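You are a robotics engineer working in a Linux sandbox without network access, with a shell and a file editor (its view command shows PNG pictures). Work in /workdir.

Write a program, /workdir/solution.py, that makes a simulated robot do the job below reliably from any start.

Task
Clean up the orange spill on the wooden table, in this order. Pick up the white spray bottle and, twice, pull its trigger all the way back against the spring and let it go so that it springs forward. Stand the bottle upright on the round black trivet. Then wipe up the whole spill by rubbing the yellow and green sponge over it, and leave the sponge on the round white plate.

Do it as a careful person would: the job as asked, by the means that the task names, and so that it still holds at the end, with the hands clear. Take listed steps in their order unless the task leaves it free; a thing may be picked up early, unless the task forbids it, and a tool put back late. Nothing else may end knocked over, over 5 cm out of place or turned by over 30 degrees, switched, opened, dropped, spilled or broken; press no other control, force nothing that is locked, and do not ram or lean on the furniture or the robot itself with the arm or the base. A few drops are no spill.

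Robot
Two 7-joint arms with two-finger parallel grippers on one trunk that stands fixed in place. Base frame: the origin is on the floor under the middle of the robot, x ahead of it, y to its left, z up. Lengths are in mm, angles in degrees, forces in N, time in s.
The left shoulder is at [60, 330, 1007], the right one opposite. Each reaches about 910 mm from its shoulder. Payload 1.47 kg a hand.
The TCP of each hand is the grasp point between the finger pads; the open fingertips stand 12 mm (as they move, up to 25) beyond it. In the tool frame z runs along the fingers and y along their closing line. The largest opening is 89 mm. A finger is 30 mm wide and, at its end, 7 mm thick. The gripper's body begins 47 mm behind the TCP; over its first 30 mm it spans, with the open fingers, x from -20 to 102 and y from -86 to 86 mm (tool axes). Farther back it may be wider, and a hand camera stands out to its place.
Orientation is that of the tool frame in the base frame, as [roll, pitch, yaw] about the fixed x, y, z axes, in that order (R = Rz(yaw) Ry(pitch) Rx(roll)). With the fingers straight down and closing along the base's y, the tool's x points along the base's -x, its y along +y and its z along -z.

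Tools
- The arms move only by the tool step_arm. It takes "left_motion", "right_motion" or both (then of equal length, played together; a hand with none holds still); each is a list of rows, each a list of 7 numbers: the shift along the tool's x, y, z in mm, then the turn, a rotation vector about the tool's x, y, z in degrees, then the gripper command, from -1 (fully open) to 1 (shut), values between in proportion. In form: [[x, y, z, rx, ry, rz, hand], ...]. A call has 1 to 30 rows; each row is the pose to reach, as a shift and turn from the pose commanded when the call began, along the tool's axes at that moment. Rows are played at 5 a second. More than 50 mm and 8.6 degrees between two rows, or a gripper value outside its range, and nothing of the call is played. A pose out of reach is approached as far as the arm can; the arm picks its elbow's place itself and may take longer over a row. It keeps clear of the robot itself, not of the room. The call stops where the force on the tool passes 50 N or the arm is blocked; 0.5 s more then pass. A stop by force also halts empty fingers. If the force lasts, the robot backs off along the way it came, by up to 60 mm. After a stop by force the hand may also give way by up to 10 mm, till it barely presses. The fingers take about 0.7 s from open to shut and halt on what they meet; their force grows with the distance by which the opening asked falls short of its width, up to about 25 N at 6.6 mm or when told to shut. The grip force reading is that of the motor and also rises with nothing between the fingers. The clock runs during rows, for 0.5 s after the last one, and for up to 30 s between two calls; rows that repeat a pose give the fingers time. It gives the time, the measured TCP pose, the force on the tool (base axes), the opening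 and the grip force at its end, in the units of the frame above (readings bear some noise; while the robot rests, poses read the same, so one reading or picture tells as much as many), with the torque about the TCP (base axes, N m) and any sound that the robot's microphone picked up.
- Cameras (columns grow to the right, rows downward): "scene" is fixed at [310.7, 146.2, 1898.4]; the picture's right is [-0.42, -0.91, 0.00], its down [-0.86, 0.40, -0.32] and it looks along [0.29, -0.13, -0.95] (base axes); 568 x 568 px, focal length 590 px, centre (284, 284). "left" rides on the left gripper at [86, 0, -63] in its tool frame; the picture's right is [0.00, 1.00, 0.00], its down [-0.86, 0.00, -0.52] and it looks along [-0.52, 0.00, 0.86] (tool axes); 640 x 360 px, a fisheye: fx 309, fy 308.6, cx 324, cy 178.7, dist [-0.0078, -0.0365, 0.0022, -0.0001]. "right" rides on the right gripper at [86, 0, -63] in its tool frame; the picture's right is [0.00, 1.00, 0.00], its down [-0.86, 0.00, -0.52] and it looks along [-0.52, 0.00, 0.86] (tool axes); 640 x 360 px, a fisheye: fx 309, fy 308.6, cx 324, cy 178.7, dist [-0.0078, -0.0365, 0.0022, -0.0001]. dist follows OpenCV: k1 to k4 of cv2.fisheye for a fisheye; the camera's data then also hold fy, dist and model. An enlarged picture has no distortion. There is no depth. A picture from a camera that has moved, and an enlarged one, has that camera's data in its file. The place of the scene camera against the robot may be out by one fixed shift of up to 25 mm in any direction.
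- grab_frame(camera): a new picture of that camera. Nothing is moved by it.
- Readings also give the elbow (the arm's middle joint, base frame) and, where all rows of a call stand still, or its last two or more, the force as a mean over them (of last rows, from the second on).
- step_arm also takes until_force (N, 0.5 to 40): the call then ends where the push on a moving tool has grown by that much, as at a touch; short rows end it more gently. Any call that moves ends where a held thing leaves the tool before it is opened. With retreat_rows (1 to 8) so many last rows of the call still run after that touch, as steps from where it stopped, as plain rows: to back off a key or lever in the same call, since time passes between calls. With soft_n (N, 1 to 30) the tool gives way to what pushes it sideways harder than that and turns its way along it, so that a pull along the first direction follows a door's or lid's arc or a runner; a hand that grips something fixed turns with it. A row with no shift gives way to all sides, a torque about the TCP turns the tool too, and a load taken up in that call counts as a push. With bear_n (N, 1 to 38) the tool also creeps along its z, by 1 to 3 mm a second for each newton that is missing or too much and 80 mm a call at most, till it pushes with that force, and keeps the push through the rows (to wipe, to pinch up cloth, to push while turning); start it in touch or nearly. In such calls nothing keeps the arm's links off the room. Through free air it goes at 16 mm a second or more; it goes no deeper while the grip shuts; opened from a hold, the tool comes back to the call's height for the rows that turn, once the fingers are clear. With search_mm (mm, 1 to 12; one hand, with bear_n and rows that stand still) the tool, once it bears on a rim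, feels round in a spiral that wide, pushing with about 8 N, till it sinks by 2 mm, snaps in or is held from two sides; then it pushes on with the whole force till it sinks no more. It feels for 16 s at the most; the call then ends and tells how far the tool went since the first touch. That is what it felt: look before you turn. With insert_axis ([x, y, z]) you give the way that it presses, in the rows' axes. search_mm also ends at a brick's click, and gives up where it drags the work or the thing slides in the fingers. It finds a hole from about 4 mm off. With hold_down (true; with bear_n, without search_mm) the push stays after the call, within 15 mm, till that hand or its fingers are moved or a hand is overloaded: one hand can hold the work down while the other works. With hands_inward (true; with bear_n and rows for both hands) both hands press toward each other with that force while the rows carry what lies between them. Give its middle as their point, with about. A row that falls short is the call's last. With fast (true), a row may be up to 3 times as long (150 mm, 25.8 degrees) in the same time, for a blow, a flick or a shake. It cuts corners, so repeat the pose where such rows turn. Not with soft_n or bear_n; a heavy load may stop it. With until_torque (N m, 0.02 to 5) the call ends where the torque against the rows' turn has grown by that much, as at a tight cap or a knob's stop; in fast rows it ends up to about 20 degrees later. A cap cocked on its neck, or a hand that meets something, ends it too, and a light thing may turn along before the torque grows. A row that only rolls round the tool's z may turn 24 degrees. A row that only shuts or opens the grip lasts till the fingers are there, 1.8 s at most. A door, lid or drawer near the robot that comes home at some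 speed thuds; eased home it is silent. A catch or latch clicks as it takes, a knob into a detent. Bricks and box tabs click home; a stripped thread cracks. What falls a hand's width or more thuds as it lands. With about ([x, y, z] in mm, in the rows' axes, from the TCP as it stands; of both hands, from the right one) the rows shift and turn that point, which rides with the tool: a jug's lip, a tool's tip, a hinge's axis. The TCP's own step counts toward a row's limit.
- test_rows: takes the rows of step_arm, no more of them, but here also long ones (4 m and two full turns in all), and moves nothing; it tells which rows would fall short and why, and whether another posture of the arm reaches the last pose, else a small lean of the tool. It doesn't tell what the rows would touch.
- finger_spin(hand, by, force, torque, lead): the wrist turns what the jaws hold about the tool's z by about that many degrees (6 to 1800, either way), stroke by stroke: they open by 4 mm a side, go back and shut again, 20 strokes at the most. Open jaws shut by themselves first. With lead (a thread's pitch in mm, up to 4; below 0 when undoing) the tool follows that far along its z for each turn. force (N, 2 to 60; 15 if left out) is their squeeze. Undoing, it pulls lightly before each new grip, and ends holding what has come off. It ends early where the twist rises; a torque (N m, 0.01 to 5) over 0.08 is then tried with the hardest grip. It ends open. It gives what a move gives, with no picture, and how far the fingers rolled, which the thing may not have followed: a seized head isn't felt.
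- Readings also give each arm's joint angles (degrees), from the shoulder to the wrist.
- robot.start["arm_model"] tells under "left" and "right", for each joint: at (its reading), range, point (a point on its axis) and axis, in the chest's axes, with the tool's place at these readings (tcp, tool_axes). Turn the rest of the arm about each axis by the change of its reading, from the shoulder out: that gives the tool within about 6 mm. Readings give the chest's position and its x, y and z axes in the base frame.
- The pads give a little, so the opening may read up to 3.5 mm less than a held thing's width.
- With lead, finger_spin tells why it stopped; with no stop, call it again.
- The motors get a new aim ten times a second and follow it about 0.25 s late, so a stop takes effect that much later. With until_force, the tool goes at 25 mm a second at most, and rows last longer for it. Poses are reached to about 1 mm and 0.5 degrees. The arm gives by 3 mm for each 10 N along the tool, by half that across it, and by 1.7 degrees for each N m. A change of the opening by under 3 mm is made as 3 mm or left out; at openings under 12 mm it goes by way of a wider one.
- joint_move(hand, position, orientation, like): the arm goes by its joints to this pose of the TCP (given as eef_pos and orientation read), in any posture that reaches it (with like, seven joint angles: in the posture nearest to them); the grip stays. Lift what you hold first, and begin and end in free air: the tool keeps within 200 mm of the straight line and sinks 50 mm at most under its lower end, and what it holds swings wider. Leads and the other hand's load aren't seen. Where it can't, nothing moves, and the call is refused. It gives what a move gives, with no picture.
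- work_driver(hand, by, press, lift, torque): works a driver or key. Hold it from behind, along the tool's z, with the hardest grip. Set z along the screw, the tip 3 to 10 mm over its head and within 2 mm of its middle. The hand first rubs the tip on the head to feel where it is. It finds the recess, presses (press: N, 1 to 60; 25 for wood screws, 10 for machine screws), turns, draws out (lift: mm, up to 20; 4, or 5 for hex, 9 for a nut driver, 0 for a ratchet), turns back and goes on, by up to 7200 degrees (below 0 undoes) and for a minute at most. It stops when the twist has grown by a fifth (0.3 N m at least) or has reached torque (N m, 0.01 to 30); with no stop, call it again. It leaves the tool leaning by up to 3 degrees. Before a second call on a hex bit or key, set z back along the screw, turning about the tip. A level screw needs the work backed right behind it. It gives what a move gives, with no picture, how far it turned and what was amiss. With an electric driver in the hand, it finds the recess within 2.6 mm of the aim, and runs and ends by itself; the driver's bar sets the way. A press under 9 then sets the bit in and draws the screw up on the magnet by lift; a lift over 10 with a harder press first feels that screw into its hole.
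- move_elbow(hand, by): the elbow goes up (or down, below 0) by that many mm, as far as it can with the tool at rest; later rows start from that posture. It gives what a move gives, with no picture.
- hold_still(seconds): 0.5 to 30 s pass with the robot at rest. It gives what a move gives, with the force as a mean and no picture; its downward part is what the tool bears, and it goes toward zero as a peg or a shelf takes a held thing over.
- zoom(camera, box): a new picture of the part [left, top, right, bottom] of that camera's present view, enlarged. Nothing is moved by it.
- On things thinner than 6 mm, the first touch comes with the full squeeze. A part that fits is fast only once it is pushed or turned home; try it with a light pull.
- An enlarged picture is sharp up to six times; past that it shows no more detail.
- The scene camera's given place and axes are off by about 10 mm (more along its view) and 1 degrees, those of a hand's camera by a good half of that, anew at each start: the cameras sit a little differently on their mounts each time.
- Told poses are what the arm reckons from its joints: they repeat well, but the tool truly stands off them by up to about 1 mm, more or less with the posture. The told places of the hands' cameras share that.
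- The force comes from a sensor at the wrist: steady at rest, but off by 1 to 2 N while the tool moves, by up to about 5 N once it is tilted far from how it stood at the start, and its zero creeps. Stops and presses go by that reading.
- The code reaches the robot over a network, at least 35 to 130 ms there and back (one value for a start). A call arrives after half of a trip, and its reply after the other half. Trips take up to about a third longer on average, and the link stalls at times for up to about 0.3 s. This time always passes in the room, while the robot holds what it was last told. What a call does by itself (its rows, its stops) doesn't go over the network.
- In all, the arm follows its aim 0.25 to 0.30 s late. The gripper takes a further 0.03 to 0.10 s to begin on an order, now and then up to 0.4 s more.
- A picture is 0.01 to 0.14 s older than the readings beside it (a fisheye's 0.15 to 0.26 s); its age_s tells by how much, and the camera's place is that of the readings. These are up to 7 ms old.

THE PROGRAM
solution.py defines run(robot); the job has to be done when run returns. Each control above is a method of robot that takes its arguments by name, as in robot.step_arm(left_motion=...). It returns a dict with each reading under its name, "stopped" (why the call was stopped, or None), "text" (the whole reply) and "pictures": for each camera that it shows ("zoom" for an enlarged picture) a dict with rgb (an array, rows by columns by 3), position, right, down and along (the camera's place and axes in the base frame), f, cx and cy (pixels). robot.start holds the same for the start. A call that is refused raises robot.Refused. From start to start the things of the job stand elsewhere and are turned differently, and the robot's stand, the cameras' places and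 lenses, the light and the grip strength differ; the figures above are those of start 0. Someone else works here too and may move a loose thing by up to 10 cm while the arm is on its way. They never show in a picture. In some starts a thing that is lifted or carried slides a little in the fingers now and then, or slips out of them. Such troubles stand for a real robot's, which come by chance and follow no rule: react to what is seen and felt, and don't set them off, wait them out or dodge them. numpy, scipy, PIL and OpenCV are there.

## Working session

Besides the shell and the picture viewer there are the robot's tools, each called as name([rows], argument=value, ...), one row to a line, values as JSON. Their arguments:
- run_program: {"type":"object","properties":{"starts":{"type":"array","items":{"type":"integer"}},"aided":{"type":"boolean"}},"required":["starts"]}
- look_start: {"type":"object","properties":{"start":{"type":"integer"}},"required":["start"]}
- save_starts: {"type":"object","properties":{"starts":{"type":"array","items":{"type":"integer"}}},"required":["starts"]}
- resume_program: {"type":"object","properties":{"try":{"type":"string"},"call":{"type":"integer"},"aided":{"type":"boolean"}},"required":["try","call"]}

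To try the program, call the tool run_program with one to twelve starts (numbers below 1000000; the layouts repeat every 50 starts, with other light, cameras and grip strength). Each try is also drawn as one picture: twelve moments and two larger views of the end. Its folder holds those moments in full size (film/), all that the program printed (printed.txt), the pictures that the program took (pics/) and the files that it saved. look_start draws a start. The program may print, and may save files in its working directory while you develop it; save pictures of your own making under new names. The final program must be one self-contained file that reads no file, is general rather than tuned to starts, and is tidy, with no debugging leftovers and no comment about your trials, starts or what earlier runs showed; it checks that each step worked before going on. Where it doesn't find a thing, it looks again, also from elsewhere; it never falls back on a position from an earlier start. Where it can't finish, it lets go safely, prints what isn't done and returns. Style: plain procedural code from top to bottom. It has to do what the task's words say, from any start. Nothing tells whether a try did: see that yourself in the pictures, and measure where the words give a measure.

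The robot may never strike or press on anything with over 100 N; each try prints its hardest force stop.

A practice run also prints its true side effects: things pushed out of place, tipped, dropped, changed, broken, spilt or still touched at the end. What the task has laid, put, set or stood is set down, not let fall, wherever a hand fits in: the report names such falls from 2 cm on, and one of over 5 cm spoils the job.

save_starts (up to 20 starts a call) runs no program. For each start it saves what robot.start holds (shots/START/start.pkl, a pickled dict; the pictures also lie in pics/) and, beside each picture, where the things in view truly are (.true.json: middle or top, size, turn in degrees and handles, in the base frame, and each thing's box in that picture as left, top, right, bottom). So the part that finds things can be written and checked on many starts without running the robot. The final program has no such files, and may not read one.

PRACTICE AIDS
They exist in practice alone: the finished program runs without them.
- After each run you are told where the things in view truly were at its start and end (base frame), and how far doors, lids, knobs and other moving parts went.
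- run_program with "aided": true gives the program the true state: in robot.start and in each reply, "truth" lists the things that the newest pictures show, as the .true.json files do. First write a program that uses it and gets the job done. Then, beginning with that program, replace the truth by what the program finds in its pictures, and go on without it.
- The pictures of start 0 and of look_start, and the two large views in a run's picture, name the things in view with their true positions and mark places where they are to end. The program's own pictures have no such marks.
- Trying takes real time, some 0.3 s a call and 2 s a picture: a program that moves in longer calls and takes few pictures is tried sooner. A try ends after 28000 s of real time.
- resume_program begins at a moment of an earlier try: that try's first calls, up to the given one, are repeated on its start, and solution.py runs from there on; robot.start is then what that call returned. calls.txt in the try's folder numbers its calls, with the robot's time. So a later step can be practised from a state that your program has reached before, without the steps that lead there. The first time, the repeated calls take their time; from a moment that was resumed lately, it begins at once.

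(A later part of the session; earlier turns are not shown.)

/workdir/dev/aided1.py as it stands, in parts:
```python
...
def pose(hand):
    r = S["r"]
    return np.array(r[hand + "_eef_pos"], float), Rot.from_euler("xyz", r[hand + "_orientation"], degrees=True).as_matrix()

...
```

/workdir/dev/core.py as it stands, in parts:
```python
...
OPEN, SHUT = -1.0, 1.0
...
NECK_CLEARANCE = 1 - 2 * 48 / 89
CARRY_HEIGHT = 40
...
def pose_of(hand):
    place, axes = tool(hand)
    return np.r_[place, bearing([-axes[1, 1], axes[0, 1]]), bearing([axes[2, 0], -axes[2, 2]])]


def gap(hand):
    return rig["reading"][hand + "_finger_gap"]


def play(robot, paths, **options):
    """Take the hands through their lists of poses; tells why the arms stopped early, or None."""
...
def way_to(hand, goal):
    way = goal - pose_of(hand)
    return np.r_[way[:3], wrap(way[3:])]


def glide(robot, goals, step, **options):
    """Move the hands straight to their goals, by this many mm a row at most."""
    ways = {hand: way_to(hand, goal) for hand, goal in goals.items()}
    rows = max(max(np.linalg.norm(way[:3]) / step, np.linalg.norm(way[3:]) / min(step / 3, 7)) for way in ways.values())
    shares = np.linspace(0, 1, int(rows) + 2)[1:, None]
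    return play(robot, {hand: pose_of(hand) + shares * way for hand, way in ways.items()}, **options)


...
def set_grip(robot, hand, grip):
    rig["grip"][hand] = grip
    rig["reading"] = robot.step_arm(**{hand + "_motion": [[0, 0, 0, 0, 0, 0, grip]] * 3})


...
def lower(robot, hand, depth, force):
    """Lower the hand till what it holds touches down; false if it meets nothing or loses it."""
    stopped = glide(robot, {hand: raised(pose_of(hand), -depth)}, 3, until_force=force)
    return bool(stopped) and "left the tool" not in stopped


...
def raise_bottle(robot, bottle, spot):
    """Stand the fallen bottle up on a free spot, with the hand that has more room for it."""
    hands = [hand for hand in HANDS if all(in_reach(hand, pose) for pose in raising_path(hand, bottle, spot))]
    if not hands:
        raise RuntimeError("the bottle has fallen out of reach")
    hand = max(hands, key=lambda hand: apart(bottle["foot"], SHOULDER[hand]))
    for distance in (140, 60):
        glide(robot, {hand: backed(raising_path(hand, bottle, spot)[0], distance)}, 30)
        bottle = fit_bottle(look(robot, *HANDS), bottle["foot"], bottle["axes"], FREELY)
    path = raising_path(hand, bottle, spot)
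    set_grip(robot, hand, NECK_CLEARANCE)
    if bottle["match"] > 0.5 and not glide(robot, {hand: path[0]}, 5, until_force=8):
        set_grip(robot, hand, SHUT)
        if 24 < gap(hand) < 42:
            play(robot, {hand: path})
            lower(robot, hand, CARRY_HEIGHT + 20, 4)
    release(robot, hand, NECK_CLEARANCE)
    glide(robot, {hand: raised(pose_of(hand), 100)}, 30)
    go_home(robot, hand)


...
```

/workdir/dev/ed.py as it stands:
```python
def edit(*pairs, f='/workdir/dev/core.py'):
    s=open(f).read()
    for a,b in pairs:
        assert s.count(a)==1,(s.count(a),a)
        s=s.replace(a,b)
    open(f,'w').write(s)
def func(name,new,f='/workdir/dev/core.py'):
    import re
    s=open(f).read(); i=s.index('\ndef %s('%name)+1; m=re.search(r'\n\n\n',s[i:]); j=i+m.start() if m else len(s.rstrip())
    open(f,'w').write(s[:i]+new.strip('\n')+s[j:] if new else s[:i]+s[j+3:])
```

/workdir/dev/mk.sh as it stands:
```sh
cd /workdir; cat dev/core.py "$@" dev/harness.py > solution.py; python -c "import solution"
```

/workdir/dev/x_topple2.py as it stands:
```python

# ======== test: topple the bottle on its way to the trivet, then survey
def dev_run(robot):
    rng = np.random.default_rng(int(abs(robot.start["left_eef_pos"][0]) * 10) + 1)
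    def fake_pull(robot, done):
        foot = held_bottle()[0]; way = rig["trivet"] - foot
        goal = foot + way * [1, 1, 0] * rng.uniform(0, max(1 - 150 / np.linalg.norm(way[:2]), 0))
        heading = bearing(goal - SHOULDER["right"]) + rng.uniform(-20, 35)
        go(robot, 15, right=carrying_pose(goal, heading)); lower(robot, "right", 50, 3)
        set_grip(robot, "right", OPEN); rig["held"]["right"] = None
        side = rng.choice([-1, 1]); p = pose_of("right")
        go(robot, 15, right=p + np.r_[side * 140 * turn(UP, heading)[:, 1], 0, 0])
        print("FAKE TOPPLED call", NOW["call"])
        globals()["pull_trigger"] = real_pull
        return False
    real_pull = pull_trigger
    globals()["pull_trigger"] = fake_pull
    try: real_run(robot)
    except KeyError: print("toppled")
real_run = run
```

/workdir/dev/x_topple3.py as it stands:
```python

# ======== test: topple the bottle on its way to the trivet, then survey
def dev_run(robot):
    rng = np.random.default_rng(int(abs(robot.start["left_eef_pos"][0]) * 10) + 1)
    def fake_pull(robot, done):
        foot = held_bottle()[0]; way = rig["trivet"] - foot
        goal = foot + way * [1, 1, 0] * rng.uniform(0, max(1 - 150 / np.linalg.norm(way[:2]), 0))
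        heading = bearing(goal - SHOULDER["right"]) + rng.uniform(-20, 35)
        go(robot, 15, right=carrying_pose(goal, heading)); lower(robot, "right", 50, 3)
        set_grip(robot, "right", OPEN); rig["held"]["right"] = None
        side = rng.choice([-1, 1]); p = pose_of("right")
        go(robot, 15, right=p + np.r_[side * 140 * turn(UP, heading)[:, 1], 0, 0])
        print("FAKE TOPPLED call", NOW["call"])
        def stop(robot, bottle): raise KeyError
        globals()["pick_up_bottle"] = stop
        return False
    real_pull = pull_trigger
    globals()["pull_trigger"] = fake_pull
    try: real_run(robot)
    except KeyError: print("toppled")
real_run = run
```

```bash
cd /workdir && for s in 200 205 206 ; do grep -A10 '> raise_bottle' runs/026_start$s/log.txt | cut -c1-150|head -24; done; grep -B1 -A8 '> raise_bottle' runs/026_start209/log.txt | cut -c1-170 | head -42; grep 'find_bottle' runs/026_start206/log.txt
```

```text
> raise_bottle call 62
   .63 t96 s r [730, -288, 1038, -42, 87] j[0, 55, 18, 24, -16, 100, 50] F[-0.2, 0.2, 0.4] gap 88.8/0.0  
   .67 t98 s r [742, -288, 945, -47, 90] j[-4, 51, 18, 47, -14, 84, 56] F[0.2, -0.1, 0.9] gap 88.8/0.0  
   .71 t102 s r [742, -288, 944, -47, 90] j[-4, 51, 18, 47, -14, 84, 56] F[-0.3, 0.1, 0.1] gap 48.0/0.0  
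   .72 t105 s r [742, -288, 885, -47, 90] j[-6, 51, 18, 57, -14, 74, 56] F[-0.2, 0.3, 0.2] gap 48.0/0.2  
   .73 t106 s r [742, -288, 885, -46, 90] j[-6, 51, 18, 57, -14, 74, 56] F[0.9, 0.4, 0.6] gap 33.6/27.4  
   .74 t112 s r [685, -198, 1038, -33, 35] j[18, 13, 6, 105, -68, 49, 99] F[-0.7, 1.6, -4.3] gap 30.7/28.4  
   .75 t119 s r [627, -76, 1089, -11, 0] j[27, 6, 12, 122, -118, 60, 135] F[-0.9, 1.9, -6.7] gap 30.7/28.0  
    .76 t122 s r [627, -76, 1052, -11, 0] j[27, 10, 12, 123, -121, 64, 140] F[-0.6, 1.6, -2.5] gap 30.7/28.1 STOP stopped in row 16 (right hand): the 
 < lower True  
   .77 t124 s r [627, -76, 1052, -11, 0] j[27, 10, 12, 123, -121, 64, 140] F[-1.1, 1.7, 1.4] gap 48.0/0.0  
> raise_bottle call 83
   .84 t123 s r [623, -462, 1031, -66, 90] j[-148, -36, 113, 78, 33, 87, 34] F[-0.1, -0.6, 0.3] gap 88.9/0.1  
   .88 t126 s r [626, -460, 945, -66, 90] j[-146, -39, 115, 89, 36, 75, 31] F[-0.2, -0.3, 0.3] gap 88.9/0.1  
   .92 t130 s r [627, -461, 944, -66, 90] j[-146, -39, 116, 89, 36, 75, 31] F[-0.1, 0.0, 0.3] gap 48.4/0.1  
   .93 t133 s r [626, -460, 887, -66, 90] j[-145, -43, 117, 94, 40, 68, 28] F[-0.1, -0.1, 0.1] gap 48.4/0.0  
   .94 t135 s r [626, -460, 887, -66, 90] j[-145, -43, 117, 94, 40, 68, 28] F[-0.3, -0.1, 0.2] gap 34.3/20.1  
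   .95 t142 s r [614, -345, 1040, -41, 35] j[-83, -51, 82, 131, 26, 18, 34] F[-0.7, 0.2, -4.9] gap 30.7/21.2  
   .96 t148 s r [522, -145, 1090, 1, 0] j[-56, -41, 89, 156, 34, -47, 22] F[-0.7, -0.4, -8.3] gap 30.7/20.3  
   .97 t150 s r [520, -1, 1090, 1, 0] j[-53, -71, 94, 134, 59, -17, 19] F[-0.3, -0.4, -8.0] gap 30.7/20.2  
    .98 t154 s r [521, 0, 1052, 1, 0] j[-55, -74, 100, 134, 61, -20, 23] F[0.2, -0.3, -4.9] gap 30.7/20.5 STOP stopped in row 16 (right hand): the for
 < lower True  
> raise_bottle call 62
   .63 t94 s r [712, -472, 1027, -60, 90] j[-16, 55, 13, 25, -11, 101, 51] F[0.2, 0.8, -0.3] gap 88.4/0.1  
   .67 t97 s r [711, -470, 948, -61, 90] j[-20, 45, 14, 56, -10, 80, 53] F[0.4, 0.3, -0.3] gap 88.4/0.2  
   .71 t100 s r [712, -470, 948, -61, 90] j[-20, 45, 14, 56, -10, 80, 53] F[0.1, 0.3, -0.2] gap 48.3/0.1  
   .72 t104 s r [710, -473, 888, -62, 90] j[-21, 44, 13, 67, -10, 70, 54] F[0.0, 0.2, 0.1] gap 48.3/0.0  
   .73 t105 s r [710, -472, 888, -61, 90] j[-21, 44, 13, 67, -10, 70, 54] F[-1.0, 0.4, 0.2] gap 30.9/27.6  
   .74 t111 s r [682, -366, 1041, -45, 35] j[4, 9, 3, 110, -68, 45, 97] F[0.5, 0.6, -5.9] gap 30.4/28.1  
   .75 t117 s r [534, -187, 1089, -18, 0] j[18, -17, 18, 146, -112, 60, 137] F[0.7, -0.1, -8.0] gap 30.4/28.0  
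    .76 t121 s r [534, -186, 1054, -18, 0] j[18, -12, 19, 147, -114, 64, 143] F[0.8, 0.2, -4.5] gap 30.4/27.8 STOP stopped in row 15 (right hand): the
 < lower True  
   .77 t122 s r [534, -186, 1054, -18, 0] j[18, -12, 19, 147, -114, 64, 143] F[0.2, 0.3, 0.0] gap 48.1/0.1  
< find_bottle bottle(foot [ 531.4 -182.8  896.4] yaw 20 lean 91.6 m 0.81 s 3740)  truth [579.0, -308.0, 889.0] 19.0 90 
> raise_bottle call 62
   .63 t104 s r [595, -360, 1031, -70, 90] j[-46, 16, 50, 92, -13, 77, 76] F[0.0, -0.6, -0.3] gap 88.8/0.0  
   .67 t108 s r [593, -362, 949, -70, 90] j[-45, 18, 47, 104, -15, 64, 77] F[-0.3, -0.4, -0.1] gap 88.8/0.0  
   .71 t112 s r [592, -361, 950, -70, 90] j[-45, 18, 47, 104, -15, 65, 77] F[0.2, -0.2, 0.2] gap 48.1/0.1  
   .72 t115 s r [594, -360, 901, -70, 90] j[-44, 22, 46, 107, -19, 59, 80] F[-0.6, 0.3, 1.1] gap 48.1/0.3 STOP stopped in row 13 (right hand): the force on the tool chang
   .73 t117 s r [593, -360, 901, -70, 90] j[-45, 22, 46, 107, -19, 58, 80] F[0.8, 0.1, 2.2] gap 48.1/0.0  
   .74 t119 s r [594, -360, 1010, -70, 90] j[-45, 16, 48, 96, -12, 74, 75] F[0.0, 0.0, -0.3] gap 48.1/0.0  
   .75 t120 s r [593, -361, 1110, -71, 90] j[-43, 18, 50, 78, -13, 91, 76] F[0.6, -0.6, 0.1] gap 88.8/0.1  
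   .76 t125 s r [440, -259, 1250, 35, 28] j[6, -50, -5, 138, 40, 44, -52] F[-0.4, -0.4, -0.4] gap 88.8/0.0  
--
< find_bottle bottle(foot [ 531.3 -182.7  896.2] yaw 20 lean 91.4 m 0.79 s 3693)  truth [579.0, -308.0, 889.0] 19.0 90 
> raise_bottle call 96
   .97 t156 s r [594, -361, 1033, -70, 90] j[-54, 20, 61, 92, -18, 79, 79] F[0.0, 0.1, -0.5] gap 88.8/0.1  
   .101 t159 s r [593, -360, 950, -70, 90] j[-54, 23, 59, 103, -21, 66, 82] F[-0.1, 0.0, -0.3] gap 88.8/0.1  
   .105 t162 s r [592, -360, 950, -70, 90] j[-54, 22, 59, 103, -21, 66, 82] F[0.2, -0.2, 0.1] gap 48.1/0.0  
   .106 t166 s r [594, -360, 901, -71, 90] j[-51, 26, 55, 107, -24, 60, 84] F[0.0, -0.5, 0.8] gap 48.1/0.2 STOP stopped in row 13 (right hand): the force on the tool chan
   .107 t167 s r [594, -360, 901, -71, 90] j[-51, 26, 55, 107, -24, 60, 84] F[0.2, -0.8, 0.2] gap 48.1/0.1  
   .108 t170 s r [593, -360, 1010, -71, 90] j[-53, 19, 59, 96, -17, 75, 80] F[0.4, -0.1, -0.2] gap 48.1/0.0  
   .109 t171 s r [594, -361, 1109, -71, 90] j[-48, 20, 57, 78, -16, 91, 78] F[0.2, -0.6, -0.8] gap 88.8/0.0  
   .110 t175 s r [440, -260, 1252, 35, 28] j[-1, -50, -2, 137, 46, 48, -56] F[-1.0, -0.5, 0.3] gap 88.8/0.1  
--
< find_bottle bottle(foot [ 531.5 -183.3  896.9] yaw 20 lean 91.8 m 0.80 s 3717)  truth [579.0, -308.0, 889.0] 19.0 90 
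> raise_bottle call 130
   .131 t206 s r [595, -360, 1032, -70, 90] j[-58, 23, 67, 92, -21, 80, 82] F[-0.2, 0.2, 0.1] gap 88.8/0.0  
   .135 t209 s r [593, -359, 950, -70, 90] j[-58, 26, 65, 103, -25, 68, 85] F[-0.3, 0.3, 0.3] gap 88.8/0.0  
   .139 t213 s r [593, -360, 950, -70, 90] j[-58, 26, 65, 103, -25, 68, 84] F[0.0, -0.1, -0.2] gap 48.1/0.1  
   .140 t216 s r [594, -360, 901, -70, 90] j[-55, 29, 60, 106, -28, 62, 86] F[-0.7, 0.3, 1.5] gap 48.3/0.8 STOP stopped in row 13 (right hand): the force on the tool chan
   .141 t218 s r [594, -360, 901, -70, 90] j[-55, 28, 60, 106, -28, 62, 86] F[-0.7, -0.2, 0.9] gap 48.3/0.4  
   .142 t220 s r [592, -360, 1011, -70, 90] j[-58, 22, 65, 96, -20, 76, 81] F[0.0, 0.1, 0.0] gap 48.1/0.1  
   .143 t221 s r [592, -359, 1111, -70, 90] j[-52, 23, 65, 77, -21, 93, 81] F[-0.4, 0.0, -0.2] gap 88.8/0.2  
   .144 t225 s r [440, -260, 1250, 35, 28] j[-5, -50, 0, 137, 49, 49, -58] F[-0.9, -0.7, 0.3] gap 88.8/0.1  
--
< find_bottle bottle(foot [ 531.8 -182.7  897.2] yaw 20 lean 92.0 m 0.79 s 3701)  truth [580.0, -308.0, 889.0] 19.0 90 
> raise_bottle call 164
   .165 t256 s r [594, -362, 1031, -71, 90] j[-127, -25, 109, 92, 24, 81, 51] F[-0.1, 0.0, 0.0] gap 88.8/0.2  
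   .169 t260 s r [593, -361, 949, -70, 90] j[-126, -28, 112, 103, 28, 68, 48] F[0.0, -0.1, 0.0] gap 88.8/0.1  
   .173 t263 s r [593, -361, 949, -70, 90] j[-126, -28, 112, 103, 28, 68, 48] F[-0.2, -0.3, 0.2] gap 47.6/0.1  
   .174 t266 s r [593, -360, 901, -70, 90] j[-128, -32, 115, 106, 32, 63, 45] F[-1.0, -0.8, 0.8] gap 48.1/0.3 STOP stopped in row 13 (right hand): the force on the tool c
   .175 t268 s r [593, -359, 901, -70, 90] j[-128, -32, 115, 107, 32, 63, 45] F[-0.5, -0.7, 0.4] gap 48.1/0.1  
   .176 t270 s r [593, -360, 1011, -71, 90] j[-125, -26, 108, 95, 25, 77, 50] F[0.2, -0.1, -0.4] gap 47.6/0.0  
   .177 t271 s r [594, -361, 1111, -71, 90] j[-132, -26, 109, 76, 24, 94, 52] F[-0.5, 0.2, -0.3] gap 88.8/0.0  
< find_bottle bottle(foot [ 533.4 -187.   861.6] yaw 160 lean 0.0 m 0.82 s 6405)  truth [530.0, -186.0, 995.0] 160.0 0 
 < find_bottle bottle(foot [ 530.7 -189.5  861.6] yaw 159 lean 0.0 m 0.86 s 1621)  truth [530.0, -186.0, 995.0] 160.0 0 
 < find_bottle bottle(foot [ 530.9 -190.1  861.6] yaw 159 lean 0.0 m 0.86 s 2288)  truth [530.0, -186.0, 995.0] 160.0 0 
< find_bottle bottle(foot [ 618.8 -309.5  895.5] yaw -150 lean 91.7 m 0.82 s 1677)  truth [683.0, -424.0, 890.0] -151.0 91 
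< find_bottle bottle(foot [ 621.5 -309.6  897.8] yaw -150 lean 92.6 m 0.72 s 2035)  truth [683.0, -424.0, 890.0] -151.0 91 
< find_bottle bottle(foot [ 558.7 -195.2  861.6] yaw -118 lean 0.0 m 0.83 s 1675)  truth [556.0, -196.0, 995.0] -116.0 0 
```

```bash
cd /workdir && python - <<'EOF'
import sys; sys.path.insert(0,'/workdir/dev')
from ed import *
edit(('''    if bottle["match"] > 0.5 and not glide(robot, {hand: path[0]}, 5, until_force=8):
        set_grip(robot, hand, SHUT)
        if 24 < gap(hand) < 42:
            play(robot, {hand: path})
            lower(robot, hand, CARRY_HEIGHT + 20, 4)
''','''    if bottle["match"] > 0.5:
        glide(robot, {hand: path[0]}, 5, until_force=6)
    if np.linalg.norm(way_to(hand, path[0])) < 18:
        set_grip(robot, hand, SHUT)
    if 24 < gap(hand) < 42:
        play(robot, {hand: [pose for pose in path if pose[2] > pose_of(hand)[2]]})
        lower(robot, hand, CARRY_HEIGHT + 20, 4)
'''))
EOF
sh dev/mk.sh dev/x_topple2.py
```

```text
(no output)
```

run_program(starts=[209,214,215,216,218,219], aided=true)

```text
start 209: the program ran to its end; ended at 285 s after 185 calls; force stops 0; side effects: none; picture: runs/027_start209/film.png
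truly, at the start (base frame, mm): spray bottle middle [500.0, -132.0, 995.0], turned -99.0 degrees; spray bottle trigger middle [506.0, -95.0, 1085.0], turned to -0.0 degrees (shut 0.0, open 20.0); trivet middle [504.0, -412.0, 869.0], turned 110.0 degrees; sponge middle [482.0, 60.0, 876.0]; side plate middle [599.0, 282.0, 870.0], turned -131.0 degrees
truly, at the end (base frame, mm): spray bottle middle [513.0, -414.0, 1013.0], turned 180.0 degrees; spray bottle trigger middle [549.0, -414.0, 1103.0], turned to -0.0 degrees (shut 0.0, open 20.0); trivet middle [503.0, -416.0, 869.0], turned 110.0 degrees; sponge middle [599.0, 283.0, 882.0]; side plate middle [599.0, 282.0, 870.0], turned -131.0 degrees
truly, parts that move: spray bottle trigger turns from 0 (shut) to 20 (open) degrees: -0 at the start, -0 to 20 on the way, -0 at the end; hot plate dial turns from 0 (shut) to -240 (open) degrees: -0 at the start, -0 to -0 on the way, -0 at the end
Done: two pulls, bottle on the trivet, spill wiped up, sponge on the plate.

start 214: the program ran to its end; ended at 99 s after 66 calls; force stops 0; side effects: herb dish tipped; spray tipped; herb dish was pushed out of place; sponge was laid on the spill, not wiped over it; picture: runs/027_start214/film.png
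truly, at the start (base frame, mm): spray bottle middle [620.0, -17.0, 995.0], turned 170.0 degrees; spray bottle trigger middle [657.0, -23.0, 1085.0], turned to -0.0 degrees (shut 0.0, open 20.0); trivet middle [758.0, -326.0, 869.0], turned -168.0 degrees; sponge middle [512.0, 60.0, 876.0]; side plate middle [648.0, 356.0, 870.0], turned 79.0 degrees
truly, at the end (base frame, mm): spray bottle middle [814.0, -178.0, 887.0], turned -118.0 degrees; spray bottle trigger middle [911.0, -188.0, 887.0], turned to -0.0 degrees (shut 0.0, open 20.0); trivet middle [758.0, -326.0, 869.0], turned -168.0 degrees; sponge middle [512.0, 60.0, 876.0]; side plate middle [648.0, 356.0, 870.0], turned 79.0 degrees
truly, parts that move: spray bottle trigger turns from 0 (shut) to 20 (open) degrees: -0 at the start, -0 to -0 on the way, -0 at the end
Stopped because the bottle has fallen out of reach. Not done: pull the trigger twice; stand the bottle on the trivet; wipe up the spill; leave the sponge on the plate

start 215: the program ran to its end; ended at 141 s after 100 calls; force stops 0; side effects: spray tipped; sponge on the floor; sponge was laid on the spill, not wiped over it; picture: runs/027_start215/film.png
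truly, at the start (base frame, mm): spray bottle middle [594.0, -68.0, 995.0], turned -138.0 degrees; spray bottle trigger middle [621.0, -44.0, 1085.0], turned to -0.0 degrees (shut 0.0, open 20.0); trivet middle [587.0, -353.0, 869.0], turned 36.0 degrees; sponge middle [560.0, 82.0, 876.0]; side plate middle [592.0, 291.0, 870.0], turned -96.0 degrees
truly, at the end (base frame, mm): spray bottle middle [508.0, -10.0, 887.0], turned -102.0 degrees; spray bottle trigger middle [427.0, 45.0, 885.0], turned to -0.0 degrees (shut 0.0, open 20.0); trivet middle [587.0, -353.0, 869.0], turned 36.0 degrees; sponge middle [311.0, 19.0, 16.0]; side plate middle [592.0, 291.0, 870.0], turned -96.0 degrees
truly, parts that move: spray bottle trigger turns from 0 (shut) to 20 (open) degrees: -0 at the start, -0 to -0 on the way, -0 at the end
Stopped because the bottle has fallen out of reach. Not done: pull the trigger twice; stand the bottle on the trivet; wipe up the spill; leave the sponge on the plate

start 216: the program ran to its end; ended at 267 s after 183 calls; force stops 0; side effects: none; picture: runs/027_start216/film.png
truly, at the start (base frame, mm): spray bottle middle [650.0, -75.0, 995.0], turned 23.0 degrees; spray bottle trigger middle [616.0, -89.0, 1085.0], turned to -0.0 degrees (shut 0.0, open 20.0); trivet middle [591.0, -342.0, 869.0], turned -145.0 degrees; sponge middle [540.0, 91.0, 876.0]; side plate middle [635.0, 303.0, 870.0], turned -124.0 degrees
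truly, at the end (base frame, mm): spray bottle middle [589.0, -341.0, 1013.0], turned 9.0 degrees; spray bottle trigger middle [553.0, -347.0, 1103.0], turned to -0.0 degrees (shut 0.0, open 20.0); trivet middle [591.0, -342.0, 869.0], turned -145.0 degrees; sponge middle [633.0, 302.0, 882.0]; side plate middle [635.0, 303.0, 870.0], turned -124.0 degrees
truly, parts that move: spray bottle trigger turns from 0 (shut) to 20 (open) degrees: -0 at the start, -0 to 20 on the way, -0 at the end; hot plate dial turns from 0 (shut) to -240 (open) degrees: -0 at the start, -0 to -0 on the way, -0 at the end
Done: two pulls, bottle on the trivet, spill wiped up, sponge on the plate.

start 218: the program ran to its end; ended at 265 s after 185 calls; force stops 0; side effects: none; picture: runs/027_start218/film.png
truly, at the start (base frame, mm): spray bottle middle [546.0, -28.0, 995.0], turned 62.0 degrees; spray bottle trigger middle [529.0, -61.0, 1085.0], turned to -0.0 degrees (shut 0.0, open 20.0); trivet middle [549.0, -385.0, 869.0], turned -91.0 degrees; sponge middle [496.0, 115.0, 876.0]; side plate middle [627.0, 389.0, 870.0], turned 71.0 degrees
truly, at the end (base frame, mm): spray bottle middle [550.0, -386.0, 1013.0], turned 3.0 degrees; spray bottle trigger middle [514.0, -388.0, 1103.0], turned to -0.0 degrees (shut 0.0, open 20.0); trivet middle [549.0, -385.0, 869.0], turned -91.0 degrees; sponge middle [628.0, 388.0, 882.0]; side plate middle [627.0, 389.0, 870.0], turned 71.0 degrees
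truly, parts that move: spray bottle trigger turns from 0 (shut) to 20 (open) degrees: -0 at the start, -0 to 20 on the way, -0 at the end; hot plate dial turns from 0 (shut) to -240 (open) degrees: -0 at the start, -0 to -0 on the way, -0 at the end
Done: two pulls, bottle on the trivet, spill wiped up, sponge on the plate.

start 219: the program ran to its end; ended at 183 s after 131 calls; force stops 0; side effects: spray trigger is still touched; sponge was laid on the spill, not wiped over it; spray does not stay where it was left; picture: runs/027_start219/film.png
truly, at the start (base frame, mm): spray bottle middle [536.0, -90.0, 995.0], turned -173.0 degrees; spray bottle trigger middle [573.0, -86.0, 1085.0], turned to -0.0 degrees (shut 0.0, open 20.0); trivet middle [604.0, -325.0, 869.0], turned 15.0 degrees; sponge middle [520.0, 20.0, 876.0]; side plate middle [660.0, 210.0, 870.0], turned -84.0 degrees
truly, at the end (base frame, mm): spray bottle middle [448.0, -299.0, 1200.0], turned 130.0 degrees; spray bottle trigger middle [456.0, -302.0, 1297.0], turned to -0.0 degrees (shut 0.0, open 20.0); trivet middle [604.0, -325.0, 869.0], turned 15.0 degrees; sponge middle [518.0, 21.0, 876.0]; side plate middle [660.0, 210.0, 870.0], turned -84.0 degrees
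truly, parts that move: spray bottle trigger turns from 0 (shut) to 20 (open) degrees: -0 at the start, -0 to -0 on the way, -0 at the end
Stopped because the trivet isn't to be seen. Not done: pull the trigger twice; stand the bottle on the trivet; wipe up the spill; leave the sponge on the plate
```

```bash
cd /workdir && for s in 215 219 ; do echo == $s; grep -B1 -A19 '> raise_bottle' runs/027_start$s/log.txt | cut -c1-190|head -44; done
```

```text
== 215
< find_bottle bottle(foot [610.  -83.4 892.9] yaw 49 lean 91.3 m 0.80 s 6795)  truth [512.0, 6.0, 888.0] 50.0 91 
> raise_bottle call 62
   .63 t92 s r [467, 41, 1029, 139, 90] j[47, 14, -5, 89, 2, 77, -98] F[0.4, -0.1, -0.1] gap 88.7/0.1  
   .67 t95 s r [470, 40, 947, 139, 90] j[46, 17, -4, 99, 1, 64, -98] F[0.1, -0.1, -0.3] gap 88.7/0.1  
   .71 t98 s r [470, 39, 947, 139, 90] j[46, 16, -4, 99, 1, 64, -98] F[0.1, -0.1, -0.2] gap 48.1/0.1  
   .72 t101 s r [470, 40, 885, 139, 90] j[45, 20, -3, 104, 1, 55, -98] F[0.2, -0.2, 0.1] gap 48.1/0.1  
   .73 t102 s r [470, 40, 885, 139, 90] j[45, 20, -3, 104, 1, 55, -98] F[0.0, -0.1, 0.2] gap 32.9/27.5  
   .74 t105 s r [492, 35, 948, 136, 70] j[36, 23, -4, 91, 22, 72, -111] F[0.1, 0.0, -0.3] gap 0.0/20.6 STOP stopped in row 11 (right hand): the held thing left the tool; the commanded pose i
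    .75 t108 s r [492, 36, 926, 136, 70] j[36, 24, -3, 94, 22, 69, -112] F[-0.5, 0.6, 1.9] gap 0.0/20.4 STOP stopped in row 11 (right hand): the force on the tool changed by as much as was a
 < lower True  
   .76 t109 s r [493, 34, 925, 136, 70] j[36, 24, -4, 93, 22, 69, -112] F[0.4, 0.7, 1.6] gap 47.7/0.0  
   .77 t111 s r [518, 9, 1028, 136, 70] j[32, 23, -4, 78, 20, 86, -110] F[0.0, -0.1, -0.2] gap 47.7/0.0  
   .78 t113 s r [519, 9, 1128, 136, 70] j[29, 29, -2, 52, 20, 104, -104] F[0.5, 0.1, -0.7] gap 88.3/0.1  
   .79 t116 s r [440, -261, 1249, 35, 28] j[3, -50, -4, 138, 42, 45, -54] F[0.7, 0.1, -0.1] gap 88.3/0.1  
< raise_bottle None  
< find_bottle bottle(foot [636.2 -44.  896.3] yaw 77 lean 92.8 m 0.77 s 1365)  truth [508.0, -10.0, 887.0] 78.0 91 
> survey call 82
   .83 t120 s l [440, 260, 1250, -35, 28] j[0, -50, -3, 137, 45, 47, -56] F[1.8, 1.0, -2.2] gap 88.7/0.1  
   .83 t120 s r [440, -261, 1250, 35, 28] j[3, -50, -4, 138, 42, 45, -54] F[0.4, -0.6, -0.2] gap 88.3/0.1  
   .84 t124 s l [380, 220, 1250, -170, 90] j[36, -16, -12, 85, -4, 111, -147] F[0.0, -0.4, 0.5] gap 88.7/0.0  
   .84 t124 s r [380, -220, 1250, 170, 90] j[40, -17, -15, 85, -5, 111, -146] F[0.3, -0.2, -0.4] gap 88.3/0.0  
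--
< find_bottle bottle(foot [637.7 -41.5 892.8] yaw 78 lean 91.7 m 0.77 s 6586)  truth [508.0, -10.0, 887.0] 78.0 91 
> raise_bottle call 99
> let_go call 99
   .100 t141 s l [440, 261, 1251, -35, 28] j[-2, -50, -2, 137, 46, 48, -56] F[1.7, 1.0, -2.4] gap 88.7/0.0  
   .100 t141 s r [439, -260, 1251, 35, 28] j[0, -50, -3, 137, 44, 47, -55] F[0.0, -0.2, -0.2] gap 88.3/0.1  
< let_go None  
Stopped because the bottle has fallen out of reach. Not done: pull the trigger twice; stand the bottle on the trivet; wipe up the spill; leave the sponge on the plate
== 219
< find_bottle bottle(foot [ 538.2 -125.1  907.4] yaw 41 lean 93.0 m 0.77 s 6671)  truth [456.0, -17.0, 896.0] 40.0 91 
> raise_bottle call 62
   .63 t94 s r [418, 20, 1037, 130, 90] j[30, 4, 15, 100, -1, 76, -84] F[0.0, 0.2, 0.1] gap 88.4/0.0  
   .67 t97 s r [420, 23, 954, 129, 90] j[30, 7, 15, 111, -2, 62, -84] F[0.0, 0.3, 0.1] gap 88.8/0.1  
   .71 t101 s r [420, 23, 954, 129, 90] j[30, 7, 15, 111, -2, 62, -84] F[0.3, 0.1, 0.0] gap 48.3/0.1  
   .72 t104 s r [421, 20, 893, 129, 90] j[30, 11, 15, 116, -4, 53, -82] F[0.7, -1.8, 1.4] gap 48.3/0.0  
   .73 t105 s r [421, 22, 893, 129, 90] j[30, 12, 15, 116, -4, 53, -82] F[0.8, -0.2, 0.0] gap 34.0/27.1  
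   .74 t112 s r [524, -50, 1048, 102, 33] j[3, 10, 8, 106, 58, 76, -112] F[0.8, -0.2, -7.5] gap 33.6/26.5  
   .75 t117 s r [532, -90, 1089, 62, 0] j[1, -10, 8, 140, 117, 64, -136] F[-0.1, 0.0, -8.1] gap 31.5/26.9  
    .76 t120 s r [533, -91, 1053, 62, 0] j[0, -6, 7, 142, 118, 66, -142] F[0.5, 0.2, -4.5] gap 31.5/27.3 STOP stopped in row 16 (right hand): the force on the tool changed by as much as was 
 < lower True  
   .77 t122 s r [533, -91, 1051, 62, 0] j[0, -6, 7, 142, 118, 67, -142] F[-0.6, 0.5, -6.1] gap 48.1/0.2  
   .78 t124 s r [480, -188, 1052, 62, 0] j[-8, -16, -3, 152, 103, 78, -138] F[0.0, 0.4, -5.5] gap 48.1/0.0  
   .79 t125 s r [480, -186, 1150, 62, -1] j[-8, -27, -2, 147, 100, 73, -121] F[0.0, 0.2, -8.0] gap 88.8/0.2  
   .80 t127 s r [439, -259, 1250, 35, 28] j[-23, -51, 9, 136, 61, 60, -66] F[0.2, 0.2, -8.2] gap 88.0/0.2  
< raise_bottle None  
< find_bottle bottle(foot [ 471.  -258.5  879.8] yaw -87 lean 0.0 m 0.86 s 1213)  truth [448.0, -301.0, 1202.0] -67.0 21 
< find_trivet [604.0, -328.0, 879.8]  truth [604.0, -325.0, 869.0] -165.0 0 score 0.32/0.27
  .84 t131 s l [440, 260, 1250, -35, 28] j[-1, -50, -2, 137, 45, 47, -56] F[0.6, -0.5, 1.6] gap 88.8/0.0  
> pick_up_bottle call 84
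   .85 t134 s r [473, -329, 1212, 92, 45] j[-13, -1, -11, 87, 42, 112, -106] F[-0.5, 0.0, -7.7] gap 88.0/0.0  
```

View /workdir/runs/027_start215/film.png

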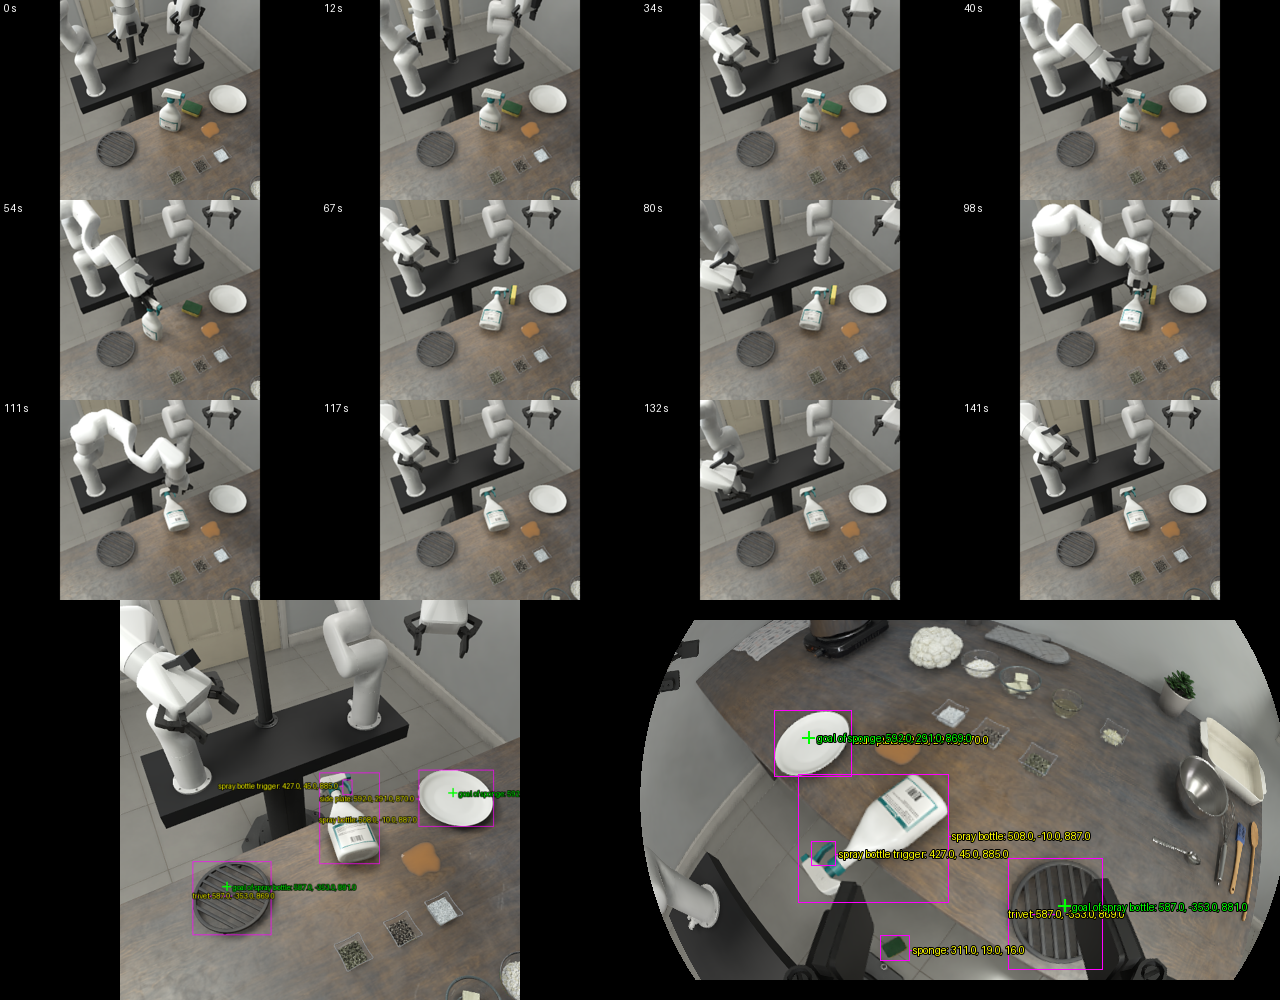

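```bash
cd /workdir && python - <<'EOF'
import sys; sys.path.insert(0,'/workdir/dev')
from ed import *
edit(('''        lower(robot, hand, CARRY_HEIGHT + 20, 4)
''','''        lower(robot, hand, CARRY_HEIGHT + 20, 4)
        set_grip(robot, hand, NECK_CLEARANCE)
        lower(robot, hand, 12, 12)
'''))
EOF
sh dev/mk.sh dev/x_topple3.py
```

```text
(no output)
```

run_program(starts=[219,210,211,217], aided=true)

```text
start 219: the program ran to its end; ended at 134 s after 86 calls; force stops 0; side effects: sponge was laid on the spill, not wiped over it; picture: runs/028_start219/film.png
truly, at the start (base frame, mm): spray bottle middle [536.0, -90.0, 995.0], turned -173.0 degrees; spray bottle trigger middle [573.0, -86.0, 1085.0], turned to -0.0 degrees (shut 0.0, open 20.0); trivet middle [604.0, -325.0, 869.0], turned 15.0 degrees; sponge middle [520.0, 20.0, 876.0]; side plate middle [660.0, 210.0, 870.0], turned -84.0 degrees
truly, at the end (base frame, mm): spray bottle middle [541.0, -81.0, 995.0], turned 138.0 degrees; spray bottle trigger middle [568.0, -106.0, 1085.0], turned to -0.0 degrees (shut 0.0, open 20.0); trivet middle [604.0, -325.0, 869.0], turned 15.0 degrees; sponge middle [492.0, 31.0, 876.0]; side plate middle [660.0, 210.0, 870.0], turned -84.0 degrees
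truly, parts that move: spray bottle trigger turns from 0 (shut) to 20 (open) degrees: -0 at the start, -0 to -0 on the way, -0 at the end
toppled

start 210: the program ran to its end; ended at 135 s after 86 calls; force stops 0; side effects: sponge was laid on the spill, not wiped over it; picture: runs/028_start210/film.png
truly, at the start (base frame, mm): spray bottle middle [494.0, -163.0, 995.0], turned 142.0 degrees; spray bottle trigger middle [523.0, -185.0, 1085.0], turned to -0.0 degrees (shut 0.0, open 20.0); trivet middle [473.0, -431.0, 869.0], turned -80.0 degrees; sponge middle [465.0, -53.0, 876.0]; side plate middle [573.0, 223.0, 870.0], turned 66.0 degrees
truly, at the end (base frame, mm): spray bottle middle [497.0, -161.0, 995.0], turned 150.0 degrees; spray bottle trigger middle [529.0, -180.0, 1085.0], turned to -0.0 degrees (shut 0.0, open 20.0); trivet middle [473.0, -431.0, 869.0], turned -80.0 degrees; sponge middle [456.0, -44.0, 876.0]; side plate middle [573.0, 223.0, 870.0], turned 66.0 degrees
truly, parts that move: spray bottle trigger turns from 0 (shut) to 20 (open) degrees: -0 at the start, -0 to -0 on the way, -0 at the end
toppled

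start 211: the program ran to its end; ended at 94 s after 64 calls; force stops 0; side effects: herb dish tipped; spray tipped; herb dish was pushed out of place; sponge was laid on the spill, not wiped over it; picture: runs/028_start211/film.png
truly, at the start (base frame, mm): spray bottle middle [641.0, -76.0, 995.0], turned 79.0 degrees; spray bottle trigger middle [634.0, -112.0, 1085.0], turned to -0.0 degrees (shut 0.0, open 20.0); trivet middle [484.0, -285.0, 869.0], turned -2.0 degrees; sponge middle [448.0, 110.0, 876.0]; side plate middle [595.0, 375.0, 870.0], turned 119.0 degrees
truly, at the end (base frame, mm): spray bottle middle [729.0, -242.0, 888.0], turned 45.0 degrees; spray bottle trigger middle [767.0, -332.0, 888.0], turned to -0.0 degrees (shut 0.0, open 20.0); trivet middle [484.0, -285.0, 869.0], turned -2.0 degrees; sponge middle [448.0, 110.0, 876.0]; side plate middle [595.0, 375.0, 870.0], turned 119.0 degrees
truly, parts that move: spray bottle trigger turns from 0 (shut) to 20 (open) degrees: -0 at the start, -0 to -0 on the way, -0 at the end
Stopped because the bottle has fallen out of reach. Not done: pull the trigger twice; stand the bottle on the trivet; wipe up the spill; leave the sponge on the plate

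start 217: the program ran to its end; ended at 135 s after 87 calls; force stops 0; side effects: sponge was laid on the spill, not wiped over it; picture: runs/028_start217/film.png
truly, at the start (base frame, mm): spray bottle middle [661.0, -171.0, 995.0], turned -105.0 degrees; spray bottle trigger middle [670.0, -135.0, 1085.0], turned to -0.0 degrees (shut 0.0, open 20.0); trivet middle [594.0, -435.0, 869.0], turned 107.0 degrees; sponge middle [517.0, -96.0, 876.0]; side plate middle [545.0, 240.0, 870.0], turned -87.0 degrees
truly, at the end (base frame, mm): spray bottle middle [663.0, -174.0, 995.0], turned 138.0 degrees; spray bottle trigger middle [690.0, -198.0, 1085.0], turned to -0.0 degrees (shut 0.0, open 20.0); trivet middle [594.0, -435.0, 869.0], turned 107.0 degrees; sponge middle [517.0, -96.0, 876.0]; side plate middle [545.0, 240.0, 870.0], turned -87.0 degrees
truly, parts that move: spray bottle trigger turns from 0 (shut) to 20 (open) degrees: -0 at the start, -0 to -0 on the way, -0 at the end
toppled
```

```bash
cd /workdir && python -m pyflakes dev/core.py 2>&1 | head; awk 'length>120{print FILENAME":"FNR": "length": "$0}' dev/core.py; python - <<'EOF'
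import re
s=open('/workdir/dev/core.py').read()
for n in set(re.findall(r'^def (\w+)',s,re.M))|set(re.findall(r'\b[A-Z][A-Z_]{2,}\b',s)):
    if len(re.findall(r'\b%s\b'%n,s))<2: print('once',n)
EOF
grep -n '#' dev/core.py
```

```text
python3.13: No module named pyflakes
dev/core.py:181: 122:         gaps = [on_table(views[a], rays_a, x[12]) - on_table(views[b], rays_b, x[12]) for a, rays_a, b, rays_b in matches]
dev/core.py:295: 121:         votes = np.array([np.roll(vote, -np.round(turn(UP, yaw)[:2] @ mark / step).astype(int), (0, 1)) for yaw in yaws])
dev/core.py:424: 123:     _, labels = cv2.connectedComponents(cv2.morphologyEx(np.uint8(orange > 0.78 * level), cv2.MORPH_OPEN, np.ones((5, 5))))
dev/core.py:717: 121:     """Turn the bottle's side to the left hand and pinch the trigger till two pulls are done; false if the hold fails."""
dev/core.py:850: 127:         if seen is None or apart(seen["top"], sponge["top"]) > 15 or abs(wrap(2 * (seen["heading"] - sponge["heading"]))) > 30:
once TM_CCOEFF_NORMED
once MORPH_OPEN
once LINE_AA
once INTER_LINEAR
once run
21:# Poses of the left hand from which the table is surveyed; the right hand mirrors them.
35:# Places on the bottle: x toward the nozzle, z up the neck from the foot.
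45:# Ways in which a fit may move the bottle: (0 to 2 shift, 3 to 5 turn, in its own axes; first step).
53:# ---------------------------------------------------------------- geometry and cameras
205:# ---------------------------------------------------------------- finding the bottle
217:# Convex parts: body, neck, collar, stem, head, tail, nozzle and the two halves of the trigger.
327:# ---------------------------------------------------------------- finding the flat things
441:# ---------------------------------------------------------------- moving and looking
576:# ---------------------------------------------------------------- the bottle
817:# ---------------------------------------------------------------- the sponge
946:# ---------------------------------------------------------------- the job
```

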